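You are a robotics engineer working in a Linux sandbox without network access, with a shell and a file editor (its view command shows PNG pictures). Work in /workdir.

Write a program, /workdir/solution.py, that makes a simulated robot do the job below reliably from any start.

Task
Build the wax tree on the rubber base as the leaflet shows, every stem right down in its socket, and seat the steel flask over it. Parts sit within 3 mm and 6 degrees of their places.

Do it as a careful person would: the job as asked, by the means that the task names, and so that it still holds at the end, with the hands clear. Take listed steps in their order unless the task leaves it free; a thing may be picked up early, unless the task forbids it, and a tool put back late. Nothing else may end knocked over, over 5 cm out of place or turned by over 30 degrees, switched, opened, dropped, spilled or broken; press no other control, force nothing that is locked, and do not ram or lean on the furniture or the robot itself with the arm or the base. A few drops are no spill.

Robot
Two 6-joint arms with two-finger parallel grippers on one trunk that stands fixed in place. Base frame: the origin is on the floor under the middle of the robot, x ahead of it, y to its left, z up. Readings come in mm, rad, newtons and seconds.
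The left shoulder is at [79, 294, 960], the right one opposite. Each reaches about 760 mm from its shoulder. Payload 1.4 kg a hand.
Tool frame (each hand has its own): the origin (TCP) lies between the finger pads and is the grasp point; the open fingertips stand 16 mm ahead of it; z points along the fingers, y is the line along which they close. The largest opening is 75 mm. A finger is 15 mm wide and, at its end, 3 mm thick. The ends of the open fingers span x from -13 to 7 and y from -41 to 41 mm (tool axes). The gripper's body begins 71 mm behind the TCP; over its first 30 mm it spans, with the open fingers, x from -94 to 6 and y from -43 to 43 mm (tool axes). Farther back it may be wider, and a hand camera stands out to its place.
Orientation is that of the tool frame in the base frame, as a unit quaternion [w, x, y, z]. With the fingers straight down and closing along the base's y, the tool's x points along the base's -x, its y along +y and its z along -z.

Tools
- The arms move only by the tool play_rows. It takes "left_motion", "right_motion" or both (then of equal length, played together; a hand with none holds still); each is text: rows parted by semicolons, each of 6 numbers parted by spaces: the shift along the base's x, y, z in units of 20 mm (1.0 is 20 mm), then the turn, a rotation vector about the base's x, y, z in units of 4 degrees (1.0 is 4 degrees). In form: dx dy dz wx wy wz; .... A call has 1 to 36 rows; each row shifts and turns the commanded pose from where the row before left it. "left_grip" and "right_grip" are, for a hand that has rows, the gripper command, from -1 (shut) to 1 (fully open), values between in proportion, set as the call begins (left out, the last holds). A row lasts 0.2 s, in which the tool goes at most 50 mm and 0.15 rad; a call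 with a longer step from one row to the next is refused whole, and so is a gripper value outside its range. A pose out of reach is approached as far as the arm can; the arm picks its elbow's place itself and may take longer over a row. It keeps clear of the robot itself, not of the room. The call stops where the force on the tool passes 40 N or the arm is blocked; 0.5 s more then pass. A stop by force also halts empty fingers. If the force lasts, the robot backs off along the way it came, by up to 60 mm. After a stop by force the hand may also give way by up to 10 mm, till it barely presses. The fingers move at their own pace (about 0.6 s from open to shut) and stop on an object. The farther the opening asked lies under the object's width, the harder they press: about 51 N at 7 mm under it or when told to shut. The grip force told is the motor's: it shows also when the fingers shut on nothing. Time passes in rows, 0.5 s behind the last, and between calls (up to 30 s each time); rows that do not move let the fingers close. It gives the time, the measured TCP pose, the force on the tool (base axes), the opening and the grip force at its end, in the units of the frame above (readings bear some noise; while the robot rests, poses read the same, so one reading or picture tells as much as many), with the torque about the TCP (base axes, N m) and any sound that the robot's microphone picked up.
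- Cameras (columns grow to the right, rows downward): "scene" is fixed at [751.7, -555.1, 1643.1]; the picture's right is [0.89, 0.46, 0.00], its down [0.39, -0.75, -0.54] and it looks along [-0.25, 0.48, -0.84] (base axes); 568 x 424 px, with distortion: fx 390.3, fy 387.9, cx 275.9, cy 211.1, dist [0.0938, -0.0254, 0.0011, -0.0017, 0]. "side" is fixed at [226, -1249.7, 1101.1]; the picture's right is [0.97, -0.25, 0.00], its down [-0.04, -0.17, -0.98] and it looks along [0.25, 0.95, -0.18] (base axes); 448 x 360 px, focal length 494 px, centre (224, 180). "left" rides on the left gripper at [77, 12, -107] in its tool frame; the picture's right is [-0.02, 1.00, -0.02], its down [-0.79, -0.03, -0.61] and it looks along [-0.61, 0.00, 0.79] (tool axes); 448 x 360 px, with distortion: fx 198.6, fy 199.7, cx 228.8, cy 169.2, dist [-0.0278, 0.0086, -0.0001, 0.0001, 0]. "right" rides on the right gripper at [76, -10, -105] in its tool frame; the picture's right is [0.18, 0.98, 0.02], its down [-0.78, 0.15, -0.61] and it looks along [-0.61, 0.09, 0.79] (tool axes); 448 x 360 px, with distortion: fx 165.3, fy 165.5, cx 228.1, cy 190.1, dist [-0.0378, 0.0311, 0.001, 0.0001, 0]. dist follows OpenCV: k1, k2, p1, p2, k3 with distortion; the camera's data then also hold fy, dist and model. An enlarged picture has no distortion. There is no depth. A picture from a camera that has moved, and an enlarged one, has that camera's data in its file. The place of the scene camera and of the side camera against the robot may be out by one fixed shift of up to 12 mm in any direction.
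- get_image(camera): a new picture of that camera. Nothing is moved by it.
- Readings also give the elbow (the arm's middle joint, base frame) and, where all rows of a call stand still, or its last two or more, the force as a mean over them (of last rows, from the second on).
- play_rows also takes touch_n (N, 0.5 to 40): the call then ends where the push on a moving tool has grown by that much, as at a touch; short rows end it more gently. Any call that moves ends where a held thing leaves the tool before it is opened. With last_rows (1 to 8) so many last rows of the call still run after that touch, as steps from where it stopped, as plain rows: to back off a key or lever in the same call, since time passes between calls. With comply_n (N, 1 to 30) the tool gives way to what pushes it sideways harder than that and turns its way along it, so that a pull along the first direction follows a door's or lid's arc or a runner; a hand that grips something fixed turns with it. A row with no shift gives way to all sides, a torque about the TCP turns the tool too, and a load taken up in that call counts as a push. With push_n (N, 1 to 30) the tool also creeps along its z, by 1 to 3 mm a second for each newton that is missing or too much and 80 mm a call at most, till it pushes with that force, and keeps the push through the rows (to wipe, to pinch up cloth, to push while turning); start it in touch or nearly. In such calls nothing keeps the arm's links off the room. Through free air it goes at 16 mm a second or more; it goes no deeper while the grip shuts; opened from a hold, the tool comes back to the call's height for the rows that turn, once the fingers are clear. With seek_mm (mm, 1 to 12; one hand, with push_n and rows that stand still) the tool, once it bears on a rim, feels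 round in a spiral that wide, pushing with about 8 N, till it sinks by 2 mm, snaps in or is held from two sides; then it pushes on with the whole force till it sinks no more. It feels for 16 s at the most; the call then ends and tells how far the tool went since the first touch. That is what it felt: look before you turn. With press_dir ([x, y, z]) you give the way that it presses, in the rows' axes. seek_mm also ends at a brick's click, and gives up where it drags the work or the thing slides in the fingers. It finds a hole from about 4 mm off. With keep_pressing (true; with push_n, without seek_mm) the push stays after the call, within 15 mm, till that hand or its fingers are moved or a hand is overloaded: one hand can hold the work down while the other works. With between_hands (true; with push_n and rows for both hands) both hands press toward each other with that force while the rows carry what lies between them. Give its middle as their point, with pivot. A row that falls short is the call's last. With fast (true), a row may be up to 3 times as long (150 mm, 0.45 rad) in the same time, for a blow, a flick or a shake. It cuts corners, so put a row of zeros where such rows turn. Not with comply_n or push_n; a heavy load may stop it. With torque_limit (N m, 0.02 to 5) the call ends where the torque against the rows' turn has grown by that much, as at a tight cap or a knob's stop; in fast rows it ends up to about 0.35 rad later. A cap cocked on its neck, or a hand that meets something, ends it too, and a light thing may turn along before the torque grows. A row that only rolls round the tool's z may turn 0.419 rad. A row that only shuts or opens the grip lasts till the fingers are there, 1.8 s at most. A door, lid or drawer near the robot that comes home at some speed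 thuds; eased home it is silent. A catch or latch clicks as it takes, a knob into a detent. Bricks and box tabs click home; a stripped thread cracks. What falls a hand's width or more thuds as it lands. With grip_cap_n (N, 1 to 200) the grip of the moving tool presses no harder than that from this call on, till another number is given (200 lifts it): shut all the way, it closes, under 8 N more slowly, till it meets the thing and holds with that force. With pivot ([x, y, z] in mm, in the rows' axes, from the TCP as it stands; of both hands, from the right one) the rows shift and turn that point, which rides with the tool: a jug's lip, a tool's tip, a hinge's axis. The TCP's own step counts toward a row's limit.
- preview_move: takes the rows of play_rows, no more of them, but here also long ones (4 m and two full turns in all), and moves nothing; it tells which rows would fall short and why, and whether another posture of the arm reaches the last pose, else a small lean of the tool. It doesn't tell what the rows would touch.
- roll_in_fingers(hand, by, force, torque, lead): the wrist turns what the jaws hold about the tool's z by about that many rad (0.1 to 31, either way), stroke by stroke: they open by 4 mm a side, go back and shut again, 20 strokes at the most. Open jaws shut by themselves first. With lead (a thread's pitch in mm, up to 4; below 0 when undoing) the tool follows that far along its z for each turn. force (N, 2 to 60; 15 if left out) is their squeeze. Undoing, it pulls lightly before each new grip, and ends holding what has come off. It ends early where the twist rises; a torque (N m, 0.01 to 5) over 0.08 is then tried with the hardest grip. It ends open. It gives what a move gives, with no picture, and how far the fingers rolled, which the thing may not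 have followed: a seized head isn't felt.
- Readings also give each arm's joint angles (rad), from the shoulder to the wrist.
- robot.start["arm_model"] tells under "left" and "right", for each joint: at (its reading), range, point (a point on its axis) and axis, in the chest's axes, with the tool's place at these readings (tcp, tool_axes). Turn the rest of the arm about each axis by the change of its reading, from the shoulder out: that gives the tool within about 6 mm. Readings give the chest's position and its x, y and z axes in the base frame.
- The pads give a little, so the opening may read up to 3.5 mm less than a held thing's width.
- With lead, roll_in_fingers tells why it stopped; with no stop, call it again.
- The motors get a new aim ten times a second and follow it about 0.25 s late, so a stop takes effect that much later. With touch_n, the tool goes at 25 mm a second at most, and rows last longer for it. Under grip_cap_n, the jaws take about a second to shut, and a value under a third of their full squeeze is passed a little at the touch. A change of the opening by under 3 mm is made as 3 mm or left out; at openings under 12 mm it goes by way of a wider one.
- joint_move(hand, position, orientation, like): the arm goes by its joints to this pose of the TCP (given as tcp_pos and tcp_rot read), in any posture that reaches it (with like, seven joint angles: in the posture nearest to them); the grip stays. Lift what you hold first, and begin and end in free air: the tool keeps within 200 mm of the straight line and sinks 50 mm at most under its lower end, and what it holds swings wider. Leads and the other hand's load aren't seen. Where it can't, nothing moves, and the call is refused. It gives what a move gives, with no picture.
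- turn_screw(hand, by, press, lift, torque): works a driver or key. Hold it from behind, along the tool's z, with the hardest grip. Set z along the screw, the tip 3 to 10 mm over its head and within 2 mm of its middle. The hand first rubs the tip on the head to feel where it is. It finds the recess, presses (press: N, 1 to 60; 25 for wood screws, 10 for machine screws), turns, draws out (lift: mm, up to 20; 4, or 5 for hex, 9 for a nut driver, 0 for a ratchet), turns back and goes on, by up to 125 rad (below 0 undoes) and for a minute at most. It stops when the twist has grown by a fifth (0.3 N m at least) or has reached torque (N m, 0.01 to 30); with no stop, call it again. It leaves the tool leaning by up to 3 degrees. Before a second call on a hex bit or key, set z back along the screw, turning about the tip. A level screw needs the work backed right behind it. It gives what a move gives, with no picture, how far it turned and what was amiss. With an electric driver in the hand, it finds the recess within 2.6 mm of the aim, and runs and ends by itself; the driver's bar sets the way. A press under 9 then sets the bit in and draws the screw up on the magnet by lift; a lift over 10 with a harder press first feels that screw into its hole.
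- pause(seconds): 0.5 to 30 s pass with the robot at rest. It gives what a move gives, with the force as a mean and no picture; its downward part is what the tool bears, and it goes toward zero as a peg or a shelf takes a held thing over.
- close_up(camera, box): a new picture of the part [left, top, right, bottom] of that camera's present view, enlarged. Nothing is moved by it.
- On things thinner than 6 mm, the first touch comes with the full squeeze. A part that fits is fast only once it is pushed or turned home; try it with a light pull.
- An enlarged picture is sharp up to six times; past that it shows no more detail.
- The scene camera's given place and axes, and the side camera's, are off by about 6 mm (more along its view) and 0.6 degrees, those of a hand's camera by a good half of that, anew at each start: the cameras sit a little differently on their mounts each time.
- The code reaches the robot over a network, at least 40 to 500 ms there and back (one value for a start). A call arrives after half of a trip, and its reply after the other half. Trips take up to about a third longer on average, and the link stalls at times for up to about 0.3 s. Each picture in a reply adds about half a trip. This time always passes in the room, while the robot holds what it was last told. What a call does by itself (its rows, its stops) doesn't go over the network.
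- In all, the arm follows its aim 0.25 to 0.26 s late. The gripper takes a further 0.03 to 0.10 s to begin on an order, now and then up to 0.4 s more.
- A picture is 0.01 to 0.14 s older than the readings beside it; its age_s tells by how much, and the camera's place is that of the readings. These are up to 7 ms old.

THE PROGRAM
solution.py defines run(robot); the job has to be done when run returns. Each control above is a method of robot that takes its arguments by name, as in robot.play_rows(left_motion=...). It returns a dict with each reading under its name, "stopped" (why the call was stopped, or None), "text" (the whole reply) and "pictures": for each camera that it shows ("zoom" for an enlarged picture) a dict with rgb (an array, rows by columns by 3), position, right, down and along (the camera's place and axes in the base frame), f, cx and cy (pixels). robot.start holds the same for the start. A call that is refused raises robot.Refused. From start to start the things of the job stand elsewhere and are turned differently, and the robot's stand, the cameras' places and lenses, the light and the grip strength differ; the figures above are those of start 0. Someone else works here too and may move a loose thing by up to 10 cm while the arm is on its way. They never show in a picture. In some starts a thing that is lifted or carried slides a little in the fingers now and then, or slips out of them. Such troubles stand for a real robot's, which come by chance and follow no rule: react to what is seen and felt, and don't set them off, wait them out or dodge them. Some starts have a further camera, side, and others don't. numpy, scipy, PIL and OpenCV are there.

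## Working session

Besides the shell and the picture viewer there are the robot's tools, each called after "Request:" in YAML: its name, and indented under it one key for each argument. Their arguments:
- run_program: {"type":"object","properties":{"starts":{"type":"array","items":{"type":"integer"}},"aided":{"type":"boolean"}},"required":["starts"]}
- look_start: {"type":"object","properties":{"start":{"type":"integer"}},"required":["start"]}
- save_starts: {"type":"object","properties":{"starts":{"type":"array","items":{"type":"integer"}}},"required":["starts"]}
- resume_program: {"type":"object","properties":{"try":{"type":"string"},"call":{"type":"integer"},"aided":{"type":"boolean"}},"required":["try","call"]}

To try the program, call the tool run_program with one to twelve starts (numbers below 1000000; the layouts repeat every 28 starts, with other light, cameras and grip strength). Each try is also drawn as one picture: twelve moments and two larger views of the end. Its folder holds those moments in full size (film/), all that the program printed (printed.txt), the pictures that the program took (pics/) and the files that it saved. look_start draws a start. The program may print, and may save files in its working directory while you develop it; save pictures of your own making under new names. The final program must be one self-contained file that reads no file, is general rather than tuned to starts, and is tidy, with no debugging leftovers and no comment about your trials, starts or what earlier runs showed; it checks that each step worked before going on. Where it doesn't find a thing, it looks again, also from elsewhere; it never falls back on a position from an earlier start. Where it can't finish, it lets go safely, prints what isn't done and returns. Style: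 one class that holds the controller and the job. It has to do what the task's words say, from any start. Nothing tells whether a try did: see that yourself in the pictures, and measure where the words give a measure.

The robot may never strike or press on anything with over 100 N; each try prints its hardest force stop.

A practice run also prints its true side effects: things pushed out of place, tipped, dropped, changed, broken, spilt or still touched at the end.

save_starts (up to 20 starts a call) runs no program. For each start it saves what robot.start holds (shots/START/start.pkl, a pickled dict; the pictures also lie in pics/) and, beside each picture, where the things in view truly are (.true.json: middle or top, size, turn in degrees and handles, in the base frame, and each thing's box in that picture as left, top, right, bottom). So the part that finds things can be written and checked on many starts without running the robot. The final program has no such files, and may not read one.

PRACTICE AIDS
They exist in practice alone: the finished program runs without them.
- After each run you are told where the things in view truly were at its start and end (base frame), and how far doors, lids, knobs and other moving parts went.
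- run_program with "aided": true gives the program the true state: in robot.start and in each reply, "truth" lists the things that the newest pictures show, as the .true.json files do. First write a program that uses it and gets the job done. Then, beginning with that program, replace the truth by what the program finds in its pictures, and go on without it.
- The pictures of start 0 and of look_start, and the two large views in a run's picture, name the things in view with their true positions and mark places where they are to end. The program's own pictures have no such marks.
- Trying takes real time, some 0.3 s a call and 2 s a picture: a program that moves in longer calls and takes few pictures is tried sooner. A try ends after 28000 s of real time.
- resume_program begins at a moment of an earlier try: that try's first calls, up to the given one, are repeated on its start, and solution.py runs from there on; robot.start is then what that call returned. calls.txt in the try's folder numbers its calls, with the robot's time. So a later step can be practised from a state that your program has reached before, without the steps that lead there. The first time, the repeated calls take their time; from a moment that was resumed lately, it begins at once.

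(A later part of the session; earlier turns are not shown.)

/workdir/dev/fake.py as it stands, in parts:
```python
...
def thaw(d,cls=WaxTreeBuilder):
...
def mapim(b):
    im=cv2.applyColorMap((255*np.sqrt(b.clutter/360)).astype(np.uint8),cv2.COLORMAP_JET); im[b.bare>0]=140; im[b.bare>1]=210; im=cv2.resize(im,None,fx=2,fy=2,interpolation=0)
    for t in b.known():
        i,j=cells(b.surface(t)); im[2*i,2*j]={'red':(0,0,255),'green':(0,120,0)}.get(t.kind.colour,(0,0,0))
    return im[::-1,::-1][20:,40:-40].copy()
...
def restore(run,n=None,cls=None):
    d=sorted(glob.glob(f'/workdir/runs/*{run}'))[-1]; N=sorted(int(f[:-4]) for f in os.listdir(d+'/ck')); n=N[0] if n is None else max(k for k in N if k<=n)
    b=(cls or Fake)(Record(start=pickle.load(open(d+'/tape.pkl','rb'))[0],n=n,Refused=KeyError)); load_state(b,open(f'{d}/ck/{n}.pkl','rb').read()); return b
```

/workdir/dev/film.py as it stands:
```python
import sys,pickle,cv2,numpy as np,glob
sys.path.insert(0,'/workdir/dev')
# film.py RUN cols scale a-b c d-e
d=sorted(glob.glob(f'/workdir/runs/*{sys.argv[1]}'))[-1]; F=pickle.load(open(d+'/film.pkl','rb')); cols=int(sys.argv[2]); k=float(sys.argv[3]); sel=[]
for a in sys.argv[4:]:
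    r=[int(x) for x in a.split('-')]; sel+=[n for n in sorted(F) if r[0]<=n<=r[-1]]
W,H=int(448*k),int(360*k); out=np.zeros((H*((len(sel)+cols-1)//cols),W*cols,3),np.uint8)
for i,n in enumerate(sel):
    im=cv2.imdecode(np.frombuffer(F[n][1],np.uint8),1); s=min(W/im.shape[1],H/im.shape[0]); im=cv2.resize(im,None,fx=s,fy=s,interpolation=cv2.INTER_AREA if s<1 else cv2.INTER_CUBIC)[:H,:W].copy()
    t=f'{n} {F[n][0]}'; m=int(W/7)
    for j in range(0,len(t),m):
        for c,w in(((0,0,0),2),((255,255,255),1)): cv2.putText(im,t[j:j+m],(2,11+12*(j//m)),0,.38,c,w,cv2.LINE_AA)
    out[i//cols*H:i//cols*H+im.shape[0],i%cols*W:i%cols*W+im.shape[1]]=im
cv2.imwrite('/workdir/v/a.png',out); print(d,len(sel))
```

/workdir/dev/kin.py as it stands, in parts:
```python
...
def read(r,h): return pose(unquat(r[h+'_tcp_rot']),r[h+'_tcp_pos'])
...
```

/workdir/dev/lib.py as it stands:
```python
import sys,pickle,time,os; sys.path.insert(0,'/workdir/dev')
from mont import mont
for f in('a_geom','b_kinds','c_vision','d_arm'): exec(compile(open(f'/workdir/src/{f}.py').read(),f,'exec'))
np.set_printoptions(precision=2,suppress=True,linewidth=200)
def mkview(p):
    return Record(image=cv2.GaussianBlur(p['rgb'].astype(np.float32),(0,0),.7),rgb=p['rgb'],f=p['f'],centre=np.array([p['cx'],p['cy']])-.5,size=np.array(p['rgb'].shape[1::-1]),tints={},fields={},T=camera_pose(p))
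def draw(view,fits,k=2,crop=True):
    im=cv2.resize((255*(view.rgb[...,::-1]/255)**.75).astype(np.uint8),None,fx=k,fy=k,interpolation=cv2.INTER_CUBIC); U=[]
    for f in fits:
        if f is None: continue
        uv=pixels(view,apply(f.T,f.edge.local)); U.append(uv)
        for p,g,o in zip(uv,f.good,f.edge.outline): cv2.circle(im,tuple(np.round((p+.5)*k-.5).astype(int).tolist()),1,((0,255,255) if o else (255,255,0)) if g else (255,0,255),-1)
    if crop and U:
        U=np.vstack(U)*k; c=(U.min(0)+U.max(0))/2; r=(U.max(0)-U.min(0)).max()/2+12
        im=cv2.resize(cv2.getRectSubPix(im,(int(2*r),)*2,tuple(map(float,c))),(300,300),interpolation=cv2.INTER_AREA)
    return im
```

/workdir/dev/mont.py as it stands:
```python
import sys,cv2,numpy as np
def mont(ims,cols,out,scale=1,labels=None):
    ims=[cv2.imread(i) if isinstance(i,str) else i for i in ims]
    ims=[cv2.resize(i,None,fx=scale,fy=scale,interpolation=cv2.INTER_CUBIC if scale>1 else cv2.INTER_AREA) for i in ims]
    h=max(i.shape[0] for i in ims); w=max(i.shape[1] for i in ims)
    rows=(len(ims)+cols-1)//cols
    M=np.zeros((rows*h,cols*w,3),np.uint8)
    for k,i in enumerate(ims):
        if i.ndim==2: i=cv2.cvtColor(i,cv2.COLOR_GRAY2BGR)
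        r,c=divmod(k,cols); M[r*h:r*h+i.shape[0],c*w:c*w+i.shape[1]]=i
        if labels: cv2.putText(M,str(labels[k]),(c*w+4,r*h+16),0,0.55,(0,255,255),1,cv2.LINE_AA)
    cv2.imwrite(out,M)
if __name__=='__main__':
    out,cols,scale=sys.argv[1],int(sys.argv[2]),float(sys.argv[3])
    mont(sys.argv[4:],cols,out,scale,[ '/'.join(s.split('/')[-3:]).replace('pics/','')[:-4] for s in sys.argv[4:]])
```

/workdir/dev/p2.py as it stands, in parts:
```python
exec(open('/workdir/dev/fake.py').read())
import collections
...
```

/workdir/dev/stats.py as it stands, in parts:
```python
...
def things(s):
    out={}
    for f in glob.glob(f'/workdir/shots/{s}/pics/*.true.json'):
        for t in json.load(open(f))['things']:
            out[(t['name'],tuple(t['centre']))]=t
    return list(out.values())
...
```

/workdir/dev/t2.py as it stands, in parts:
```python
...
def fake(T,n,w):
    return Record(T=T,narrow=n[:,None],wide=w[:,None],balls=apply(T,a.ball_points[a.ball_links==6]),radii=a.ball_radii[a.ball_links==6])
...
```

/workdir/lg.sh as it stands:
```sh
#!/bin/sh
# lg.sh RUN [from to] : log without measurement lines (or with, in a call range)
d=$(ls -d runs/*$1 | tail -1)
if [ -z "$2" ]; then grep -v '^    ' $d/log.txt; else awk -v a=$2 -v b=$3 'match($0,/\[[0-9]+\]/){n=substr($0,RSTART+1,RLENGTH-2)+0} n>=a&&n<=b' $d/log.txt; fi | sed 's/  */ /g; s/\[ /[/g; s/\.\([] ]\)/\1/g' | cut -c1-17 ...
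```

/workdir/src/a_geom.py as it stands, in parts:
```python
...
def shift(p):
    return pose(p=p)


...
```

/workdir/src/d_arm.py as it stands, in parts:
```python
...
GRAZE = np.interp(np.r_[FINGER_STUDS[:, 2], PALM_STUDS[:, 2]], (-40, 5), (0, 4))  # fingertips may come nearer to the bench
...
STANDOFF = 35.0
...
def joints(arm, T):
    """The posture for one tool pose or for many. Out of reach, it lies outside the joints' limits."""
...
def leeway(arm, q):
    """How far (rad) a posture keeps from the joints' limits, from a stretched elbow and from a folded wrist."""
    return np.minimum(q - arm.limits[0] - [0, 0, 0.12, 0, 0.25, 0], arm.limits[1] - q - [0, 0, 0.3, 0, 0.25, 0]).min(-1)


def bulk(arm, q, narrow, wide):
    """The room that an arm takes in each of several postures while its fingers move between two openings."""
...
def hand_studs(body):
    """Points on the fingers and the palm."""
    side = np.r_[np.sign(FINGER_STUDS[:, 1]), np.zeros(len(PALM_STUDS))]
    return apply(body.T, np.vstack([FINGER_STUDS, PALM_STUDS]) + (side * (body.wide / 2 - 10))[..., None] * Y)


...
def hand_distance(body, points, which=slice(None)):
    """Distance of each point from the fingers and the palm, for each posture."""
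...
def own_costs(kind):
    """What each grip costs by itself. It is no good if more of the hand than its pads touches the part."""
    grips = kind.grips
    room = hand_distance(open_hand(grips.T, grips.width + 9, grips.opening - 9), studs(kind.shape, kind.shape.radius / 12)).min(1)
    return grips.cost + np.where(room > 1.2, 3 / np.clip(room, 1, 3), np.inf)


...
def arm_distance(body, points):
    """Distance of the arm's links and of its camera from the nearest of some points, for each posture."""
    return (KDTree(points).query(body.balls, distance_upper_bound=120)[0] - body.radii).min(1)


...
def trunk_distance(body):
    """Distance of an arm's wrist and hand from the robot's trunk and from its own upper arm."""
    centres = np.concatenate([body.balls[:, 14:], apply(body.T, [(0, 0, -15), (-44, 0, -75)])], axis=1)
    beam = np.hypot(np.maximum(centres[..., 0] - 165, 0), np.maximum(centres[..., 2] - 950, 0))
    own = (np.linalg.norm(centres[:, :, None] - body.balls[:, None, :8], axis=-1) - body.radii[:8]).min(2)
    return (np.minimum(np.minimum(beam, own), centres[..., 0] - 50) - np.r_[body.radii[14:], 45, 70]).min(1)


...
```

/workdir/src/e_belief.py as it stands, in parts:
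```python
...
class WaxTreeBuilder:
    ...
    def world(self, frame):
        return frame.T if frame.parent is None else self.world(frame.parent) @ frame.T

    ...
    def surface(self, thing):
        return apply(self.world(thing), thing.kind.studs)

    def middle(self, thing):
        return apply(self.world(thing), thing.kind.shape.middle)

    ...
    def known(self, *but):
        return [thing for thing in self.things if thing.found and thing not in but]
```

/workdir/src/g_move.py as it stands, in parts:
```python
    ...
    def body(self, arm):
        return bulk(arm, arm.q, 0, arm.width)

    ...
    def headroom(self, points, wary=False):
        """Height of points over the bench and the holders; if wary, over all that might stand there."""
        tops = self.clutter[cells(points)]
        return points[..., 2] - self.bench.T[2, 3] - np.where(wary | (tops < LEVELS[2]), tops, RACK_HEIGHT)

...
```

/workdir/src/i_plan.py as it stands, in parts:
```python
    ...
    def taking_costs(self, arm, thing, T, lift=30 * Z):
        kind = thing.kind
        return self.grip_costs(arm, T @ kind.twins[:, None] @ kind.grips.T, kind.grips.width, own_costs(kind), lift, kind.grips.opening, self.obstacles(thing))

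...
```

View /workdir/v/a.png

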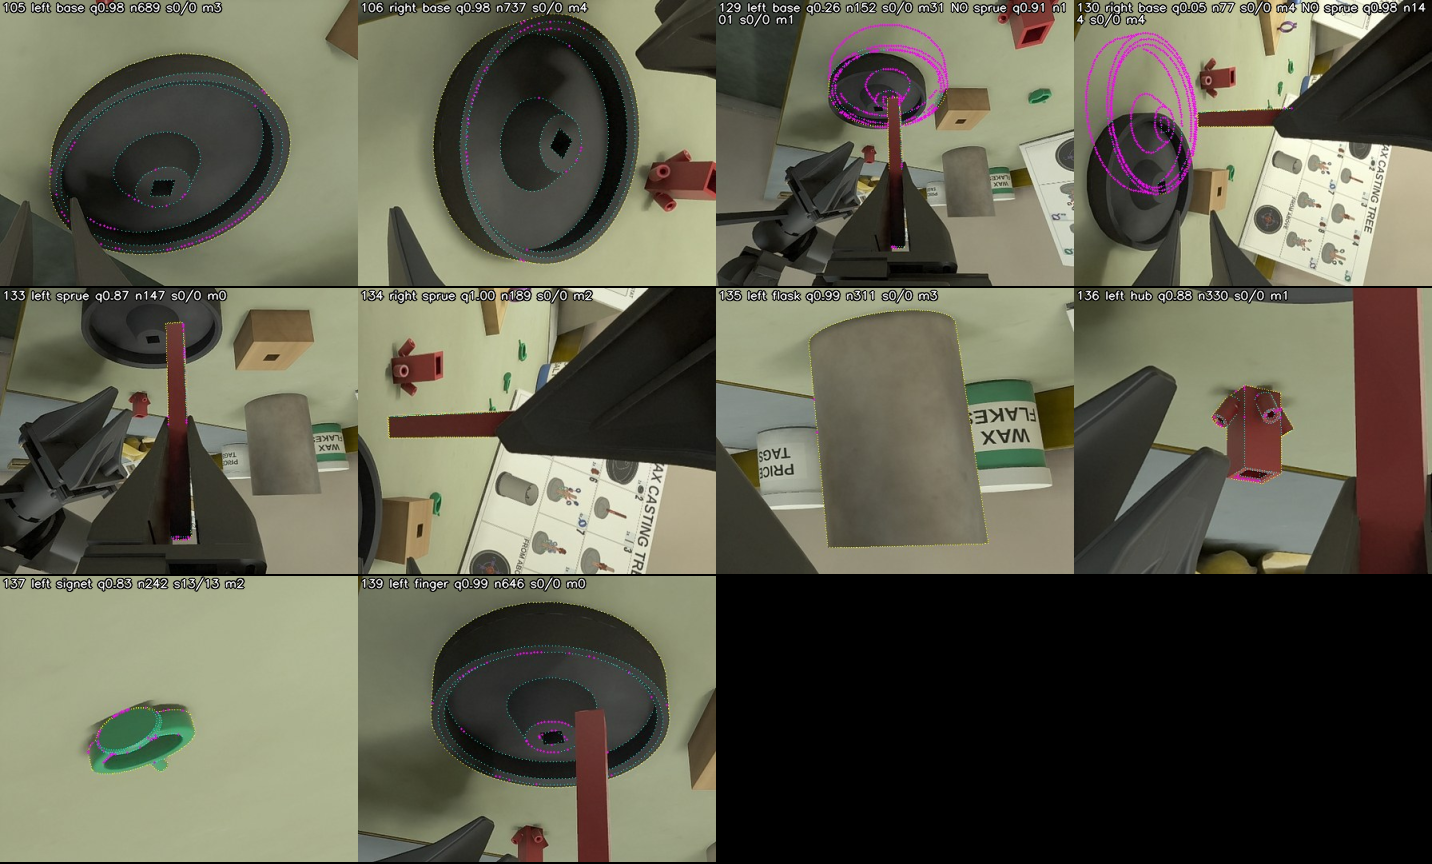

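```bash
cd /workdir; export OMP_NUM_THREADS=1 OPENBLAS_NUM_THREADS=1; cat > dev/why.py <<'E'
# why.py RUN call kind : why can't a part be taken
exec(open('/workdir/dev/fake.py').read())
import collections
b=restore(sys.argv[1],int(sys.argv[2])) if sys.argv[1][:3]!='022' else thaw('runs/'+sys.argv[1],Fake)
cv2.imwrite('v/a.png',mapim(b))
print([(t.kind.name,b.middle(t).round()) for t in b.things[:3]])
for t in b.known():
    if not t.kind.name.startswith(sys.argv[3]) or t.seated: continue
    for a in b.arms:
        k=t.kind; T=b.world(t); d=np.linalg.norm((T[:3,3]-a.foot)[:2])
        tools=(T@k.twins[:,None]@k.grips.T); own=np.broadcast_to(own_costs(k),tools.shape[:2])<np.inf
        st=joints(a,np.array([tools,tools@shift(-STANDOFF*Z),shift(30*Z)@tools])); lw=leeway(a,st); ok=own&(lw.min(0)>.02); o=[own.sum(),(own&(lw[0]>.02)).sum(),ok.sum()]
        if ok.any():
            w=np.broadcast_to(k.grips.width,ok.shape)[ok]; body=bulk(a,st[0][ok],w,w+np.broadcast_to(k.grips.opening,ok.shape)[ok]); hand=hand_studs(body)
            R=dict(hand=(b.headroom(hand)+GRAZE).min(1),balls=(b.headroom(body.balls)-body.radii).min(1)-3,trunk=trunk_distance(body))
            for x in b.known(t): R[x.kind.name+str(b.things.index(x))]=np.minimum(hand_distance(body,b.surface(x)).min(1),arm_distance(body,b.surface(x))-5)
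            o.append({n:int((r<1).sum()) for n,r in R.items() if (r<1).any()}); o.append(np.min(list(R.values()),0).max().round(1))
        print(T[:3,3].round(),a.name,round(d),*o,b.taking_costs(a,t,T).min().round(1))
E
python3 dev/why.py 030_start31 999 sprue; python3 dev/why.py 030_start35 999 sprue; python3 dev/mont.py v/a.png 2 1.3 runs/030_start31/film/$(ls runs/030_start31/film | head -1) runs/030_start35/film/$(ls runs/030_start35/film | head -1); ls runs/030_start35/film
```

```text
[('base', array([411., -47., 750.])), ('flask', array([ 700., -326.,  814.])), ('sprue', array([ 863., -465.,  744.]))]
[ 804. -479.  744.] left 1077 784 0 0 inf
[ 804. -479.  744.] right 765 784 0 0 inf
[('base', array([340., 103., 755.])), ('flask', array([ 678., -285.,  819.])), ('sprue', array([ 400., -240.,  749.]))]
[ 421. -297.  749.] left 697 784 130 88 {'hand': 85, 'balls': 75, 'trunk': 8, 'base0': 17, 'hub3': 60, 'hub5': 59, 'signet ring6': 16, 'signet ring9': 12} -7.1 inf
[ 421. -297.  749.] right 361 784 143 134 {'hand': 108, 'balls': 19, 'hub3': 32, 'hub5': 110} -5.3 inf
00_0s.png
01_16s.png
02_27s.png
03_46s.png
04_56s.png
05_80s.png
06_97s.png
07_122s.png
08_140s.png
09_174s.png
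10_197s.png
11_221s.png
```

View /workdir/v/a.png

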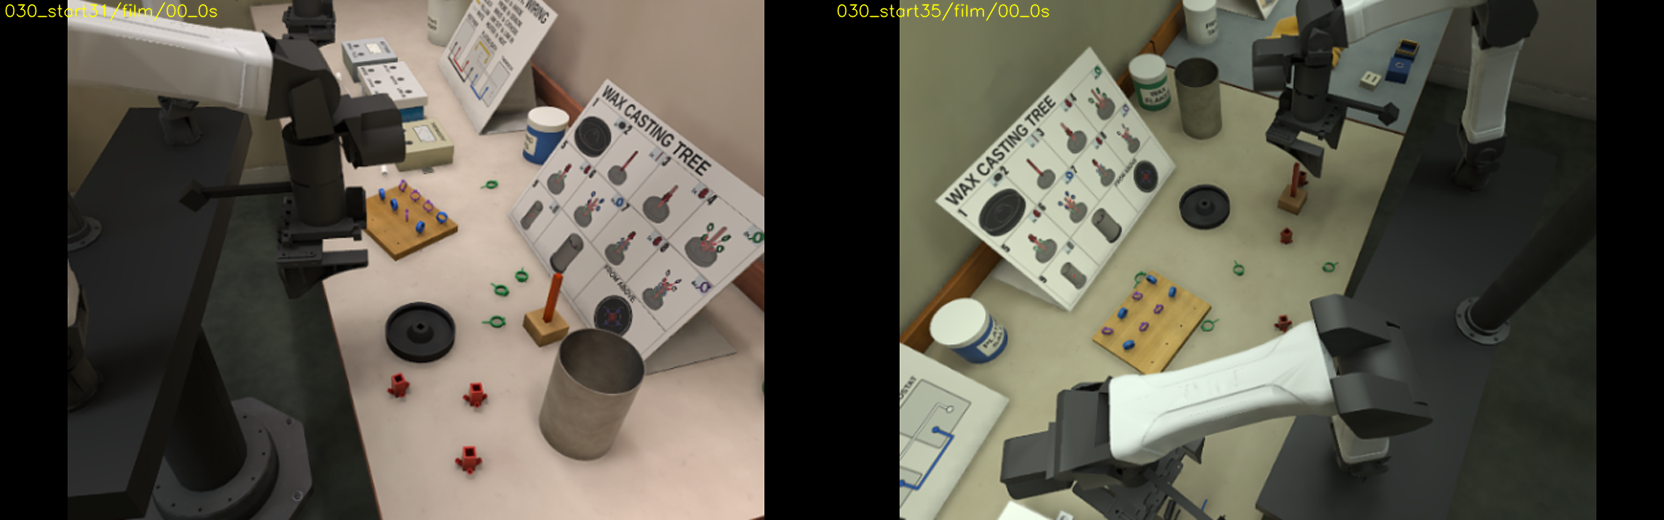

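```bash
cd /workdir; ./lg.sh 030_start41 690 776 | cut -c1-110; python3 dev/film.py 030_start41 5 0.7 695-714 728-734
```

```text
 [691] left wide b q0.67 n72 s0/0 m6** [2.1 -6 13 -0.4 0.9 1.2]
 [692] right wide b - NO 
 dock [692] 0 [11.6 -4.3 -32.4] [1 2 0] F [-0 0 1]
 [694] left wide b q0.61 n76 s0/0 m14** [-9 -7.2 -0.6 -0 0.8 2.1]
 [695] right wide b - NO 
 dock [695] 0 [-3.3 -8.8 0.2] [1 0 1] F [-4 0 1]
 [697] left wide b q0.68 n88 s0/0 m11** [-11.1 -2.6 -1.2 0.1 0.7 0.6]
 [698] right wide b - NO 
 dock [698] 0 [2.1 -4 1.5] [1 0 0] F [-5 0 1]
 [700] left wide b q0.61 n83 s0/0 m10*** [-11 -3.3 -2.1 0.4 0.5 -0.5]
 [701] right wide b - NO 
 dock [701] 0 [0.5 -2.3 -0 ] [-0 0 -1] F [-8 -0 2]
 closed 0.0 15.0
TROUBLE [705] the left hand did not get hold of the wide band
 ck [705]
costs [35] [35]
PICK wide band [736 268 759] left 7.9 [-0.8 0 -0.6 3 -0 21 ] pitch 40
 turn 1.34 0 1.34 0.18
 [710] left wide b q0.66 n77 s0/0 m10** [-12.2 -5.3 1.5 -0.3 0.8 1.3]
 [711] right wide b - NO 
 dock [711] 0 [10.1 -2.6 -32.4] [1 1 0] F [5 0 -1]
 [713] left wide b q0.64 n80 s0/0 m4** [-8.5 -0.4 -1 -0.1 0.5 0.1]
 [714] right wide b - NO 
 dock [714] 0 [-5.2 -1.1 -4.6] [-0 -0 -0] F [-7 -0 -0]
TROUBLE [714] the left hand does not get round the wide band
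 ck [714]
costs [36] [36]
PICK wide band [737 269 759] left 7.9 [-0.8 0 -0.6 3 -0 21 ] pitch 40
 turn 1.38 0 1.38 0.28
 [720] left wide b q0.65 n79 s0/0 m4** [-9 -0.8 0.3 -0.2 0.6 0.6]
 [721] right wide b - NO 
 dock [721] 0 [2 0.7 -36 ] [0 0 0] F [2 0 0]
 [723] left wide b q0.62 n82 s0/0 m1** [-3 -0.7 0.4 -0.2 0.3 0.9]
 [724] right wide b - NO 
 dock [724] 0 [-4.7 -2.5 -1.5] [1 -0 -0] F [-5 1 -0]
 [726] left wide b q0.63 n84 s0/0 m1** [-4.3 -0.7 -0.4 -0.1 0.2 0.3]
 [727] right wide b - NO 
 dock [727] 0 [-3.3 0.1 -2.2] [0 -1 0] F [-5 1 0]
 [729] left wide b q0.62 n88 s0/0 m1** [-2.9 -0.1 -0.8 -0 0.2 0.3]
 [730] right wide b - NO 
 dock [730] 0 [-1.6 0.6 -0.4] [0 -0 0] F [-4 -0 0]
 closed 0.0 9.8
TROUBLE [734] the left hand did not get hold of the wide band
 ck [734]
costs [39] [39]
PICK wide band [737 269 759] left 7.9 [-0.8 0 -0.6 4 -0 18 ] pitch 39
 turn 1.44 0 1.44 0.2
 [740] left wide b q0.64 n83 s0/0 m1** [2.3 0.5 1.5 0.1 -0 0.2]
 [741] right wide b - NO 
 dock [741] 0 [1.9 0.6 -35.7] [0 0 0] F [-3 1 0]
 [743] left wide b q0.65 n91 s0/0 m3** [5.9 -0.4 0.5 -0.2 -0.1 1 ]
 [744] right wide b - NO 
 dock [744] 0 [-1.7 -3.1 -0.4] [1 0 0] F [-5 0 0]
 [746] left wide b q0.64 n91 s0/0 m8** [10.3 -0 0.9 -0.1 -0.3 1.5]
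 [747] right wide b - NO 
 dock [747] 0 [-1.8 -1.4 -0.4] [1 -0 1] F [-6 -0 1]
 [749] left wide b q0.61 n91 s0/0 m9** [12 -0.7 1.6 0 -0.6 0.7]
 [750] right wide b - NO 
 dock [750] 0 [0.9 0.7 1.1] [1 0 0] F [-7 -0 0]
 closed 0.0 9.3
TROUBLE [754] the left hand did not get hold of the wide band
 ck [754]
costs [34] [34]
PICK wide band [737 269 759] left 7.9 [-0.8 0 -0.6 4 -0 18 ] pitch 39
 turn 1.24 0 1.24 0.23
 [760] left wide b q0.70 n130 s0/0 m19** [19.6 0.8 1.6 -0.1 -0.9 0.5]
 [761] right wide b - NO 
 dock [761] 0 [4.3 2.2 -32.3] [0 0 0] F [2 -0 -1]
 [763] left wide b q0.61 n90 s0/0 m15*** [16.7 0.4 1.7 0.2 -0.9 0.8]
 [764] right wide b - NO 
 dock [764] 0 [-10.6 -0.9 -4 ] [1 -1 1] F [-4 -1 2]
 [766] left wide b q0.70 n141 s0/0 m19** [17.9 -0 3.3 -0.2 -0.4 0.9]
 [767] right wide b - NO 
 dock [767] 0 [-2.3 0.6 0.3] [1 -0 1] F [-5 -1 -0]
 [769] left wide b q0.66 n135 s0/0 m26** [21.1 0.2 2.3 -0.1 -0.8 1 ]
 [770] right wide b - NO 
 dock [770] 0 [-2 0.7 -0.2] [1 -1 0] F [-5 1 0]
 [772] left wide b q0.64 n134 s0/0 m32*** [25.4 0.8 1 -0.1 -1.5 1.4]
 [773] right wide b - NO 
 dock [773] 0 [-3.3 0 0.8] [1 -1 1] F [-2 0 0]
 [775] left wide b q0.55 n110 s0/0 m14 NO [17.2 0.4 2 0.1 -0.3 1.2]
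 [776] right wide b - NO 
TROUBLE [776] the wide band is not where it was
 ck [776]
Traceback (most recent call last):
 File "solution.py", line 2058, in run
 try: main(b)
 ~~~~^^^
 File "solution.py", line 2066, in main
 b.survey(); b.build()
 ~~~~~~~^^
 File "solution.py", line 1951, in build
 self.checkpoint() # DEV
 ~~~~~~~~~~~~~~~^^
 File "solution.py", line 2021, in checkpoint
 if s.failures > MAXFAIL: raise KeyError('gave up')
 ^^^^^^^^^^^^^^^^^^^^^^^^^
KeyError: 'gave up'

/workdir/runs/030_start41 11
```

View /workdir/v/a.png

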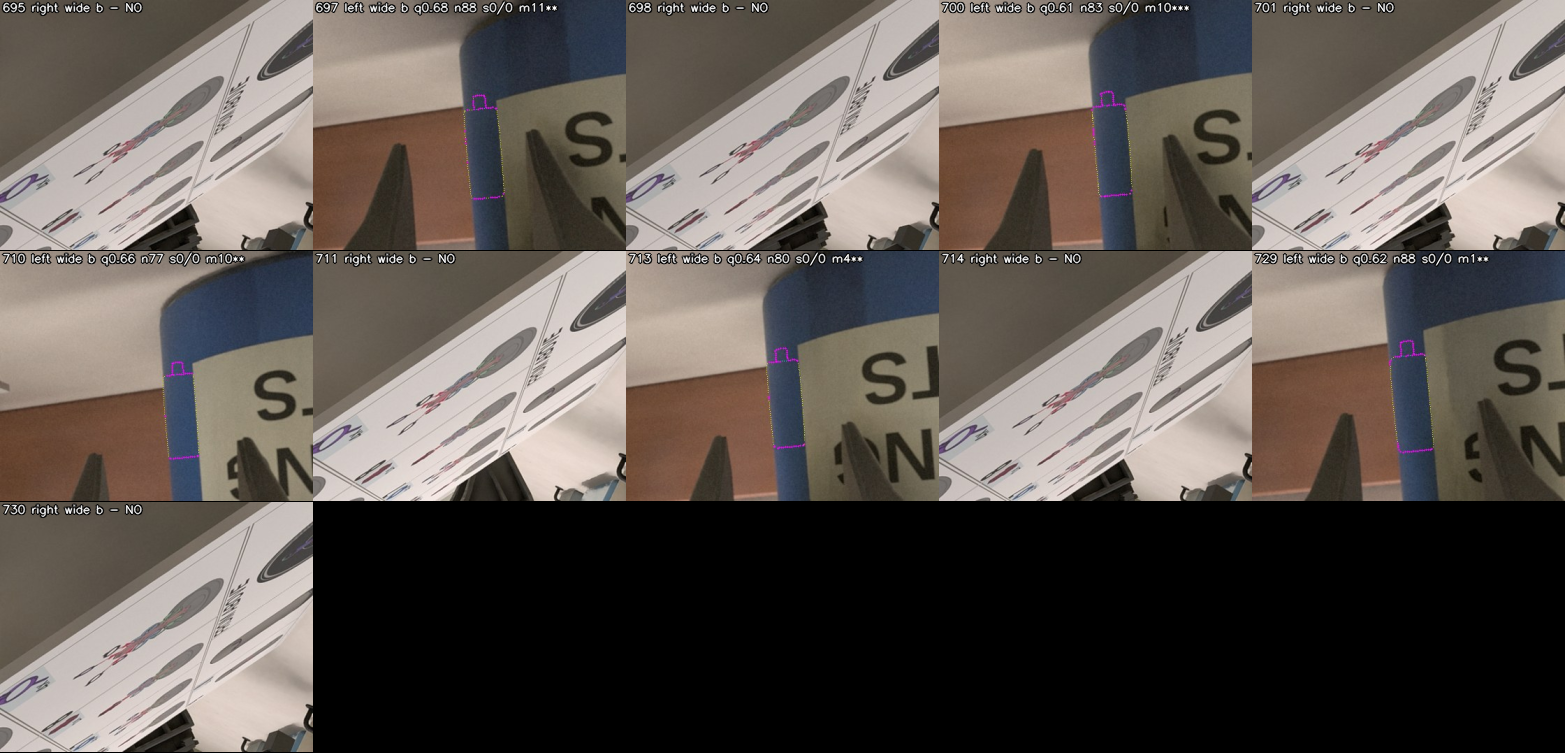

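```bash
cd /workdir; grep -h "identify" runs/030_start41/log.txt | grep -i band; grep -h "identify.*sprue" runs/030_start3[15]/log.txt; cat runs/030_*/log.txt | grep "identify.*True" | awk '{print $(NF-1)}' | sort | uniq -c | tr '\n' ' '; echo; ./lg.sh 030_start32 625 800 | cut -c1-110
```

```text
    [10] identify scene wide band [552.  36. 735.] 0.96 True
    [11] identify scene wide band [548.  81. 734.] 0.22 False
    [12] identify scene wide band [495.  75. 734.] 0.91 True
    [13] identify scene wide band [489. 120. 734.] 0.95 True
    [24] identify scene wide band [738. 293. 734.] 0.86 True
    [25] identify scene sprue [727. -64. 747.] 0.72 False
    [34] identify scene sprue [847. 292. 747.] 0.2 False
    [39] identify scene sprue [ 860. -454.  747.] 1.0 True
    [20] identify scene sprue [ 393. -235.  752.] 0.94 True
      1 0.73       1 0.75       1 0.78       4 0.79       2 0.8       1 0.81       3 0.82       5 0.83       6 0.84       6 0.85       9 0.86       7 0.87       8 0.88       7 0.89      10 0.9       9 0.91      19 0.92      10 0.93      14 0.94      16 0.95      12 0.96      10 0.97      10 0.98      10 0.99       8 1.0 
 [629] right wide b q0.68 n107 s0/0 m0** [1.4 0.8 -1.2 -0.1 0.4 0.3]
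 [630] left wide b q0.83 n109 s0/0 m2 [2.2 1.7 -5.7 0.2 0.5 1.3]
 dock [630] 0 [0.1 -0.4 -38.2] [-0 -0 1] F [1 1 1]
 [632] right wide b q0.56 n101 s0/0 m1 NO [-0.7 -2.1 -0.7 -0.5 0.1 2.1]
 [633] left wide b q0.69 n94 s0/0 m1** [4.4 -1.9 -4.4 0.1 -0.1 0.1]
 dock [633] 0 [-0.9 -1.8 1.6] [0 0 -0] F [-4 -2 -0]
 [635] right wide b q0.66 n117 s0/0 m2** [-2.4 -2.3 1.9 -0.3 0.2 0.8]
 [636] left wide b q0.72 n104 s0/0 m1** [3.8 -1.6 -3.9 -0.1 -0 -0.3]
 dock [636] 0 [-2.4 3.3 -0.7] [-0 -0 1] F [-2 -1 1]
 [638] right wide b q0.65 n119 s0/0 m6** [5.2 0 -1.6 0.8 -0.6 1.4]
 [639] left wide b q0.69 n95 s0/0 m5** [4.7 -2.1 -4.8 -0.2 -0.1 -1 ]
 dock [639] 0 [1 0.2 -0.2] [1 0 1] F [-2 -1 0]
 closed 7.8 22.1
 [642] right wide b q0.85 n191 s40/40 m5 [-2.7 0.8 1.4 0.1 0.6 -2.3]
 [643] left wide b q0.81 n105 s26/26 m11 [-3.4 -0.3 -0.9 1 -0.6 0.1]
 in hand [0.4 -0.6 0.7 -0.7 0.2 -2.1]
 ck [643]
 direct 7.6 passing inf
INSERT wide band right [0.57 -0.11 0.81]
 [647] right hub q0.77 n299 s0/0 m2 [-3.1 -1.3 2.8 -0.2 0.2 -0.7]
 [647] right wide b q0.88 n74 s19/19 m3 [-2.3 -0.3 1.4 -0.1 0.4 0.1]
 [648] left hub q0.83 n165 s0/0 m1 [-0.1 -5.2 2.5 -0.6 0.6 0.2]
 [648] left wide b q0.92 n73 s12/12 m6 [-4.3 1.8 1.3 0.4 -0.9 -0.1]
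 fit [648] [-0.9 1.2 34.8] [-0.4 -0.6 0.6] F [6 -0 -1] lag [-2.1 0.8 -3.8]
 [650] right hub q0.72 n358 s0/0 m3** [-1.8 2 2.2 -0 0.3 0.1]
 [650] right wide b q0.88 n69 s3/5 m2 [-1.4 -0.1 0.9 -0.1 0.2 -0.1]
 [651] left hub q0.89 n158 s0/0 m12 [1.8 -2.7 -1.4 -0.3 0.4 -0 ]
 [651] left wide b q0.96 n72 s14/14 m1 [-2.2 3 0.5 0.1 -0.5 0.1]
 fit [651] [0.5 -1.1 9.1] [0.4 0.2 -0.4] F [2 -1 0] lag [-0.3 -1.3 0.7]
 [653] right hub q0.84 n393 s0/0 m2 [-0.8 0.2 2.6 0 -0 -0.1]
 [653] right wide b q0.84 n58 s0/0 m1 [-1.3 -0.1 0.7 -0.1 0.1 -0.1]
 [654] left hub q0.82 n160 s0/0 m2 [1 -2.3 -1 -0.1 0.2 0.1]
 [654] left wide b q0.99 n68 s10/10 m1 [-2.2 3.5 0.2 0.1 -0.4 0.1]
 fit [654] [-0.4 -0.7 8.6] [-0.3 -0 -0.4] F [3 0 0] lag [0.5 -0.5 0.9]
 [656] right hub q0.91 n402 s0/0 m2 [-0.7 0 2.7 -0 0 -0.1]
 [656] right wide b q0.75 n52 s0/0 m1 [-1 -0.1 0.6 -0.1 0.1 -0 ]
 [657] left hub q0.86 n159 s0/0 m1 [0.8 -2.1 -0.8 -0.1 0.1 0.1]
 [657] left wide b q0.93 n70 s14/14 m1 [-2.2 4 -0 0.1 -0.3 0.1]
 fit [657] [-0.2 0.2 10.5] [-0.1 -0.3 -0.3] F [2 -1 1] lag [-0.4 0.3 -0.8]
 [659] right hub q0.83 n377 s0/0 m1 [-1 0.6 2.1 -0.1 -0 0 ]
 [659] right wide b q0.78 n39 s0/0 m0 [-0.4 -0 0.3 -0.1 0.2 -0.3]
 [660] left hub q0.94 n172 s0/0 m0 [0.7 -1.8 -0.8 -0.1 0.1 0.1]
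 [660] left wide b q0.97 n62 s1/2 m1 [-0.9 0.9 0.1 0.1 -0.2 0.1]
 fit [660] [0.1 0.4 1.9] [0.2 -0.5 -0.4] F [3 -1 -1] lag [-0.5 0.7 -0.4]
 [662] right hub q0.84 n385 s0/0 m3 [-0.8 -0.1 2.1 0.1 1 0 ]
 [662] right wide b q0.79 n32 s0/0 m1 [-0.8 -0.2 0.6 -0.6 0.4 -0 ]
 [663] left hub q0.81 n156 s0/0 m0 [0.4 -1.7 -0.7 -0.1 0.2 0.1]
 [663] left wide b q0.90 n55 s0/0 m0 [-0.4 0.2 0.2 -0 0.1 0.1]
 fit [663] [0.3 0.1 0.2] [-0.5 -1.3 -0.4] F [3 -1 3] lag [-1.5 0.2 -1.8]
 [667] right hub q0.90 n414 s0/0 m2 [-0.8 -0.7 2.9 0 -0 -0.2]
 [667] right wide b q0.88 n72 s0/0 m1 [0.7 -0.4 1.2 0.2 3.5 -0.1]
 [668] left hub q0.95 n161 s0/0 m1 [1.5 -2.1 -0.9 -0 -0 0.1]
 [668] left wide b q0.98 n92 s0/0 m1 [1.4 -0 -0.6 -0.2 3.5 0 ]
 fit [668] [-0.1 -0 0.2] [-0.4 5.7 -0.6] F [-0 -0 -0] lag [-0 -0.1 1.5]
 ck [668]
costs [14 15 12] [12 40 12]
PICK wide band [532 53 770] right 7.9 [-0.5 0 -0.9 5 0 14 ] pitch 60
 turn 2.89 0 2.89 0.82
 [674] right wide b q0.73 n123 s0/0 m2** [2.2 3.7 3.9 1.1 -0.6 -0.2]
 [675] left wide b q0.77 n163 s0/0 m2 [0.6 6 0.2 0.1 0.1 0.1]
 dock [675] 0 [1.4 -0.5 -35.6] [0 -0 -0] F [0 0 0]
 [677] right wide b q0.66 n121 s0/0 m6** [0.6 -0.5 0.9 0.9 0.1 2.1]
 [678] left wide b q0.51 n77 s0/0 m1 NO [-3 3.5 1.3 -0 0.2 -1.4]
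 dock [678] 0 [0.7 -1 1.6] [2 0 1] F [-4 -3 0]
 [680] right wide b q0.54 n104 s0/0 m2 NO [-0.7 0 0.5 2 0.1 1.7]
 [681] left wide b q0.47 n66 s0/0 m1 NO [-2.5 2.9 1.1 0.3 0.3 -1.8]
TROUBLE [681] the wide band is not where it was
 ck [681]
SEARCH wide band
 [683] left hub q0.96 n66 s0/0 m3 [0.9 -2.8 -0.6 0.1 0.1 0.3]
 [684] left wide b q0.48 n47 s0/0 m2 NO [-0.4 2.6 0.3 -0.2 -0.2 -4.4]
 [685] left solita q0.86 n272 s0/0 m8 [2.3 7.4 1.9 -0.1 -0.1 -0.6]
 [686] left wide b q0.80 n136 s0/0 m8* [-2.9 3.8 2.6 5.3 -0.3 -1.1]
 [690] left finger q0.80 n182 s0/0 m1 [0.3 -0.3 2.4 0 0 0.1]
 [690] identify left wide band [586 18 750] 0.8 True
costs [15 16 14] [14 41 14]
PICK wide band [531 54 770] right 7.9 [-0.5 0 -0.9 4 0 18 ] pitch 60
 turn 2.83 0 2.83 0.81
 [695] right wide b q0.70 n114 s0/0 m1** [-1.8 0.8 1.3 0.4 0.2 0.8]
 [696] left wide b q0.75 n176 s0/0 m1* [-3.9 4.4 1.9 -0.2 0.6 -0.6]
 dock [696] 0 [6.9 -0.4 -28.6] [0 -0 -0] F [2 2 0]
 [698] right wide b q0.78 n135 s0/0 m0* [-0.7 -1.9 0.3 0.5 0.4 0.7]
 [699] left wide b q0.75 n169 s0/0 m3 [-3.9 5.5 1.7 -0.2 -0.3 -0.5]
 dock [699] 0 [-7.2 2.5 -7.5] [0 -1 1] F [-4 -3 1]
 [701] right wide b q0.58 n111 s0/0 m4 NO [-4.1 0.1 -1.4 0.7 0.5 2.7]
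 [702] left wide b q0.43 n63 s0/0 m2 NO [-0.7 0.8 0.6 0.7 0.5 5.7]
TROUBLE [702] the wide band is not where it was
 ck [702]
SEARCH wide band
 [704] left hub q0.95 n131 s0/0 m0 [0.7 0.7 0.4 -0 0 -0.1]
 [705] left wide b q0.51 n74 s0/0 m2 NO [-0.8 0.3 -0.6 -1 -0 -1.6]
 [706] left solita q0.86 n273 s0/0 m4 [4 9.2 2.7 -0 -0 -0.3]
 [707] left wide b q0.82 n136 s0/0 m2 [-3.7 6.4 1.5 0.2 -0 0 ]
 [711] left finger q0.79 n189 s0/0 m1 [0.6 -0.3 2.5 -0 0.1 0.1]
 [711] identify left wide band [585 19 750] 0.79 True
costs [16 18 17] [16 41 16]
PICK wide band [570 -2 771] right 7.9 [-0.6 0 -0.8 10 0 11 ] pitch 50
 turn 2.93 0 2.93 0.78
 [717] right wide b q0.68 n115 s0/0 m11** [-6.5 2.9 -0.4 -1.4 0.5 -0.2]
 [718] left wide b q0.75 n104 s0/0 m1 [-1.8 2.9 -0.1 0.1 0.1 -0 ]
 dock [718] 0 [-1 -4.7 -38.8] [-1 0 1] F [0 0 1]
 [720] right wide b q0.75 n100 s0/0 m2*** [1.1 2.9 1.2 -0.8 0.1 -0.7]
 [721] left wide b q0.71 n74 s0/0 m2** [0.9 -0.5 0.6 -0.4 0.2 0.6]
 dock [721] 0 [-0.6 -0.5 0.5] [-1 -1 0] F [-1 -0 0]
 closed 7.8 19.6
 [724] right wide b q0.66 n157 s41/41 m2** [1.6 0.5 -1.6 0.2 0.8 -0.6]
 [725] left wide b q0.77 n69 s19/23 m1 [0.9 -0.2 1.8 0.1 0.5 -0 ]
 in hand [-1.3 -0.3 -0.1 -0.2 -2.1 -0.6]
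 ck [725]
 direct 13.2 passing inf
INSERT wide band right [-0.1 -0.56 0.82]
 [730] right hub q0.84 n192 s0/0 m2 [2.2 -3.8 1 -0.7 0.2 -0.8]
 [730] right wide b q0.86 n76 s14/14 m4 [-0.7 -0.1 0.7 0 0.3 0.1]
 [731] left hub q0.62 n131 s0/0 m1** [2.2 -0.7 8.1 -0.5 -0.4 0.4]
 [731] left wide b q0.81 n58 s16/16 m10 [1.2 0.2 2.8 1 0.4 -0.1]
 fit [731] [-4.6 -2.7 30.2] [0.3 1 0.5] F [-3 1 0] lag [2.6 -3.3 -3.5]
 [733] right hub q0.89 n369 s0/0 m4 [0.3 2 2.2 -0.2 0.3 0.1]
 [733] right wide b q0.79 n36 s0/0 m4 [-2.2 -0.1 0.9 -0 0.3 -0.1]
 [734] left hub q0.76 n150 s0/0 m0 [-0.8 0.8 0.4 -0.1 0.1 0.2]
 [734] left wide b q0.75 n46 s3/7 m1 [2.1 1.5 0.7 0.1 0.2 0 ]
 fit [734] [-0.1 -1.3 8.9] [0.4 0.4 0.5] F [0 -1 1] lag [0.8 -1.3 0.4]
 [736] right hub q0.85 n386 s0/0 m3 [0.1 1.6 2.6 -0 0.2 -0.1]
 [736] right wide b q0.75 n13 s0/0 m0 NO [-0.4 0.1 0.6 -0 0.7 -0.2]
 [737] left hub q0.76 n137 s0/0 m0 [-0.8 0.8 0.5 -0 0 0.1]
 [737] left wide b q0.78 n39 s1/3 m0 [2.1 1.4 0.5 0.1 0.1 -0 ]
 fit [737] [0.2 0.6 9 ] [0.1 -0.1 0.1] F [-0 -0 0] lag [0.4 0.6 0.4]
 [739] right hub q0.82 n397 s0/0 m2 [0.2 1.3 2.1 0 0.4 -0.7]
 [739] right wide b - NO 
 [740] left hub q0.78 n146 s0/0 m1* [-3.6 4.5 2.3 -0.4 0.2 0.8]
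 [740] left wide b q0.69 n26 s0/0 m1** [0.2 -0.4 0.5 0 0 0.1]
 fit [740] [1.4 0.3 2.8] [0.1 0.3 -0.3] F [0 -0 1] lag [-0.4 0.2 0.6]
 [742] right hub q0.84 n396 s0/0 m4 [0.1 0.8 2.4 1 0.3 -1.7]
 [742] right wide b - NO 
 [743] left hub q0.78 n143 s0/0 m0 [-2.5 2.7 1.4 -0 0 0.1]
 [743] left wide b q0.80 n26 s0/0 m0 [-0 -0.1 0.2 0.1 -0.1 0.2]
 fit [743] [0.3 -0 0.4] [-0.5 -1 1.5] F [1 -2 4] lag [-2.3 -0.4 -1.2]
 [747] right hub q0.93 n378 s0/0 m2 [0.4 1.1 3.1 -0.3 0.2 -0.7]
 [747] right wide b q0.81 n47 s0/0 m2 [-0.5 -0.7 1 0.5 1.3 1.6]
 [748] left hub q0.77 n143 s0/0 m1* [-3.9 4.5 2.5 -0 0.3 0.6]
 [748] left wide b q0.81 n55 s0/0 m2 [2.2 -0.1 -0.1 0.4 3.5 -1.2]
 fit [748] [0.2 -0.2 0.5] [-0.1 2.5 3 ] F [-1 -0 -1] lag [1.7 -0.5 2.3]
 ck [748]
costs [15 12] [12 40]
PICK wide band [531 53 770] right 7.9 [-0.5 0 -0.9 5 0 14 ] pitch 60
 turn 2.98 0 2.98 0.85
 [755] right wide b q0.64 n106 s0/0 m1** [1.9 1.4 4.2 0.3 -0.6 -1 ]
 [756] left wide b q0.75 n175 s0/0 m1 [-4.3 4 -2.1 0.4 0.6 0.2]
 dock [756] 0 [2.3 0.1 -34.3] [-0 0 -1] F [-0 -1 0]
 [758] right wide b q0.62 n114 s0/0 m6** [-3.3 -2.7 0.9 0.7 0.5 0.6]
 [759] left wide b q0.57 n126 s0/0 m1 NO [-3.3 3.8 1.5 0.2 0.4 -0.7]
 dock [759] 0 [-4.3 2 -3.9] [0 -1 1] F [-1 -1 0]
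 [761] right wide b q0.62 n122 s0/0 m5** [-2.8 0.2 1.2 0.3 0.2 2.4]
 [762] left wide b q0.50 n78 s0/0 m1 NO [-2.6 3.1 1.2 -0 0 -1.6]
 dock [762] 0 [0.5 -1.5 0.7] [1 0 2] F [-0 0 1]
 closed 7.6 41.3
 [765] right wide b q0.64 n116 s39/39 m2** [-0.8 0.4 1.8 -0.1 -1.7 0.4]
 [766] left wide b q0.61 n112 s24/37 m3*** [-5 3.3 0.5 0.5 2.2 -1.5]
 in hand [1 -0.4 1.5 -0.2 0.3 -0.9]
 ck [766]
 direct 9.2 passing inf
INSERT wide band right [0.13 0.56 0.82]
 [769] right hub q0.71 n189 s0/0 m2** [-0.4 -3 3.2 -0.5 0.6 -0.1]
 [769] right wide b q0.84 n54 s18/18 m7 [-2.2 -0.1 2.8 -0.3 -0.1 -0.2]
 [770] left hub q0.73 n202 s0/0 m0** [-3.2 0.7 3.2 -0.3 -0 0 ]
 [770] left wide b q0.15 n20 s6/6 m0 NO [0.8 0 -0.6 -0.1 -0.4 0.1]
 fit [770] [0.8 -4.9 37.5] [-0.3 -0.6 -0.3] F [0 0 1] lag [-3 -3.7 -5.6]
 [772] right hub q0.80 n293 s0/0 m2 [0.1 -1.1 2.9 0 0.4 -0.2]
 [772] right wide b q0.79 n18 s0/0 m1 NO [-0.3 0.1 0.7 -0.1 0.1 -0.3]
 [773] left hub q0.75 n178 s0/0 m0* [-0.6 0.8 0.6 -0.4 -0.2 -0.5]
 [773] left wide b - NO 
TROUBLE [773] the wide band is not where it was
 ck [773]
 turn 2.45 0 2.45 1.81
 [777] right wide b q0.83 n93 s32/32 m0 [-1.6 -0.2 0.6 -0.3 4.2 -0.6]
 [778] left wide b q0.21 n25 s0/7 m4 NO [1.3 2.7 -3.4 0.5 -0 0.4]
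 direct 12.1 passing inf
INSERT wide band right [0.12 0.57 0.81]
 [781] right hub q0.76 n206 s0/0 m1* [0.4 0.3 3.4 0.2 0.4 0.4]
 [781] right wide b q0.94 n66 s19/19 m1 [-3.7 -0.3 1.7 -0 -0.3 0.1]
 [782] left hub q0.79 n262 s0/0 m0 [0.2 -0.3 4.9 -0.1 -0.4 -0.1]
 [782] left wide b q0.88 n30 s14/14 m3 [-1.5 3.1 3.2 -0 -1.3 0.2]
 fit [782] [-3.1 1 29 ] [-0.2 -0.5 -0.4] F [3 0 1] lag [0.7 0.8 1.4]
 [784] right hub q0.91 n296 s0/0 m2 [0.1 -1.3 3.2 -0 0.1 -0.2]
 [784] right wide b q0.74 n23 s0/0 m0** [-0.5 -0 0.3 -0 0 0.1]
 [785] left hub q0.84 n359 s0/0 m0 [-0.5 0.4 0.5 -0.1 -0.1 0.2]
 [785] left wide b q0.75 n41 s24/24 m2 [-0.1 2.4 1.7 0.1 -0.5 0.1]
 fit [785] [-1.8 0.1 10.7] [-0.5 -0.3 -0.1] F [-0 1 0] lag [1 0.4 -1.8]
 [787] right hub q0.89 n304 s0/0 m2 [-0.1 -1.1 3.3 -0.1 0 -0 ]
 [787] right wide b q0.79 n25 s0/0 m0 [-0.4 -0 0.2 -0 0 0 ]
 [788] left hub q0.81 n350 s0/0 m0 [-0.8 0.6 0.6 -0 -0 0 ]
 [788] left wide b q0.91 n49 s26/26 m3* [-0.4 1.8 1.6 3.4 -2.4 0.7]
 fit [788] [0.1 1.3 9.6] [1.8 -1.3 0.2] F [0 1 1] lag [-0 0.6 -0.2]
 [790] right hub q0.84 n289 s0/0 m2 [0.3 -1 3.3 0 -0 -0.1]
 [790] right wide b q0.76 n26 s0/0 m0* [-0.3 0.1 0.3 -1.5 0.7 0.9]
 [791] left hub q0.81 n361 s0/0 m0 [-0.9 0.7 0.7 -0 -0 0 ]
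 [791] left wide b q0.83 n40 s25/25 m1* [-0.9 1.1 1.4 2.4 -2.9 -0.1]
 fit [791] [-0.4 -0.5 10.1] [-0 -1.9 1 ] F [-0 0 -0] lag [0.4 -0.6 -0.4]
 [793] right hub q0.86 n300 s0/0 m5 [0.8 -1.6 3.1 0.2 0.1 -2.3]
 [793] right wide b - NO 
 [794] left hub q0.87 n329 s0/0 m0 [-0.2 0 0.1 0 -0.1 -0.2]
 [794] left wide b - NO 
TROUBLE [794] the wide band is not where it was
 ck [794]
 turn 3.53 2 3.65 2.28
 [798] right wide b q0.85 n100 s30/30 m1 [1.5 -0.2 -1.3 -2.2 -6 -1 ]
 [799] left wide b q1.00 n64 s26/26 m15 [0.2 5.3 2.4 0.4 -3.8 0.8]
 direct 13.8 passing inf
INSERT wide band right [0.14 0.55 0.82]
```

```bash
cd /workdir; python3 dev/film.py 030_start32 4 0.9 674-681 736 739 740 790 791 793 794 772 773 765
```

```text
/workdir/runs/030_start32 16
```

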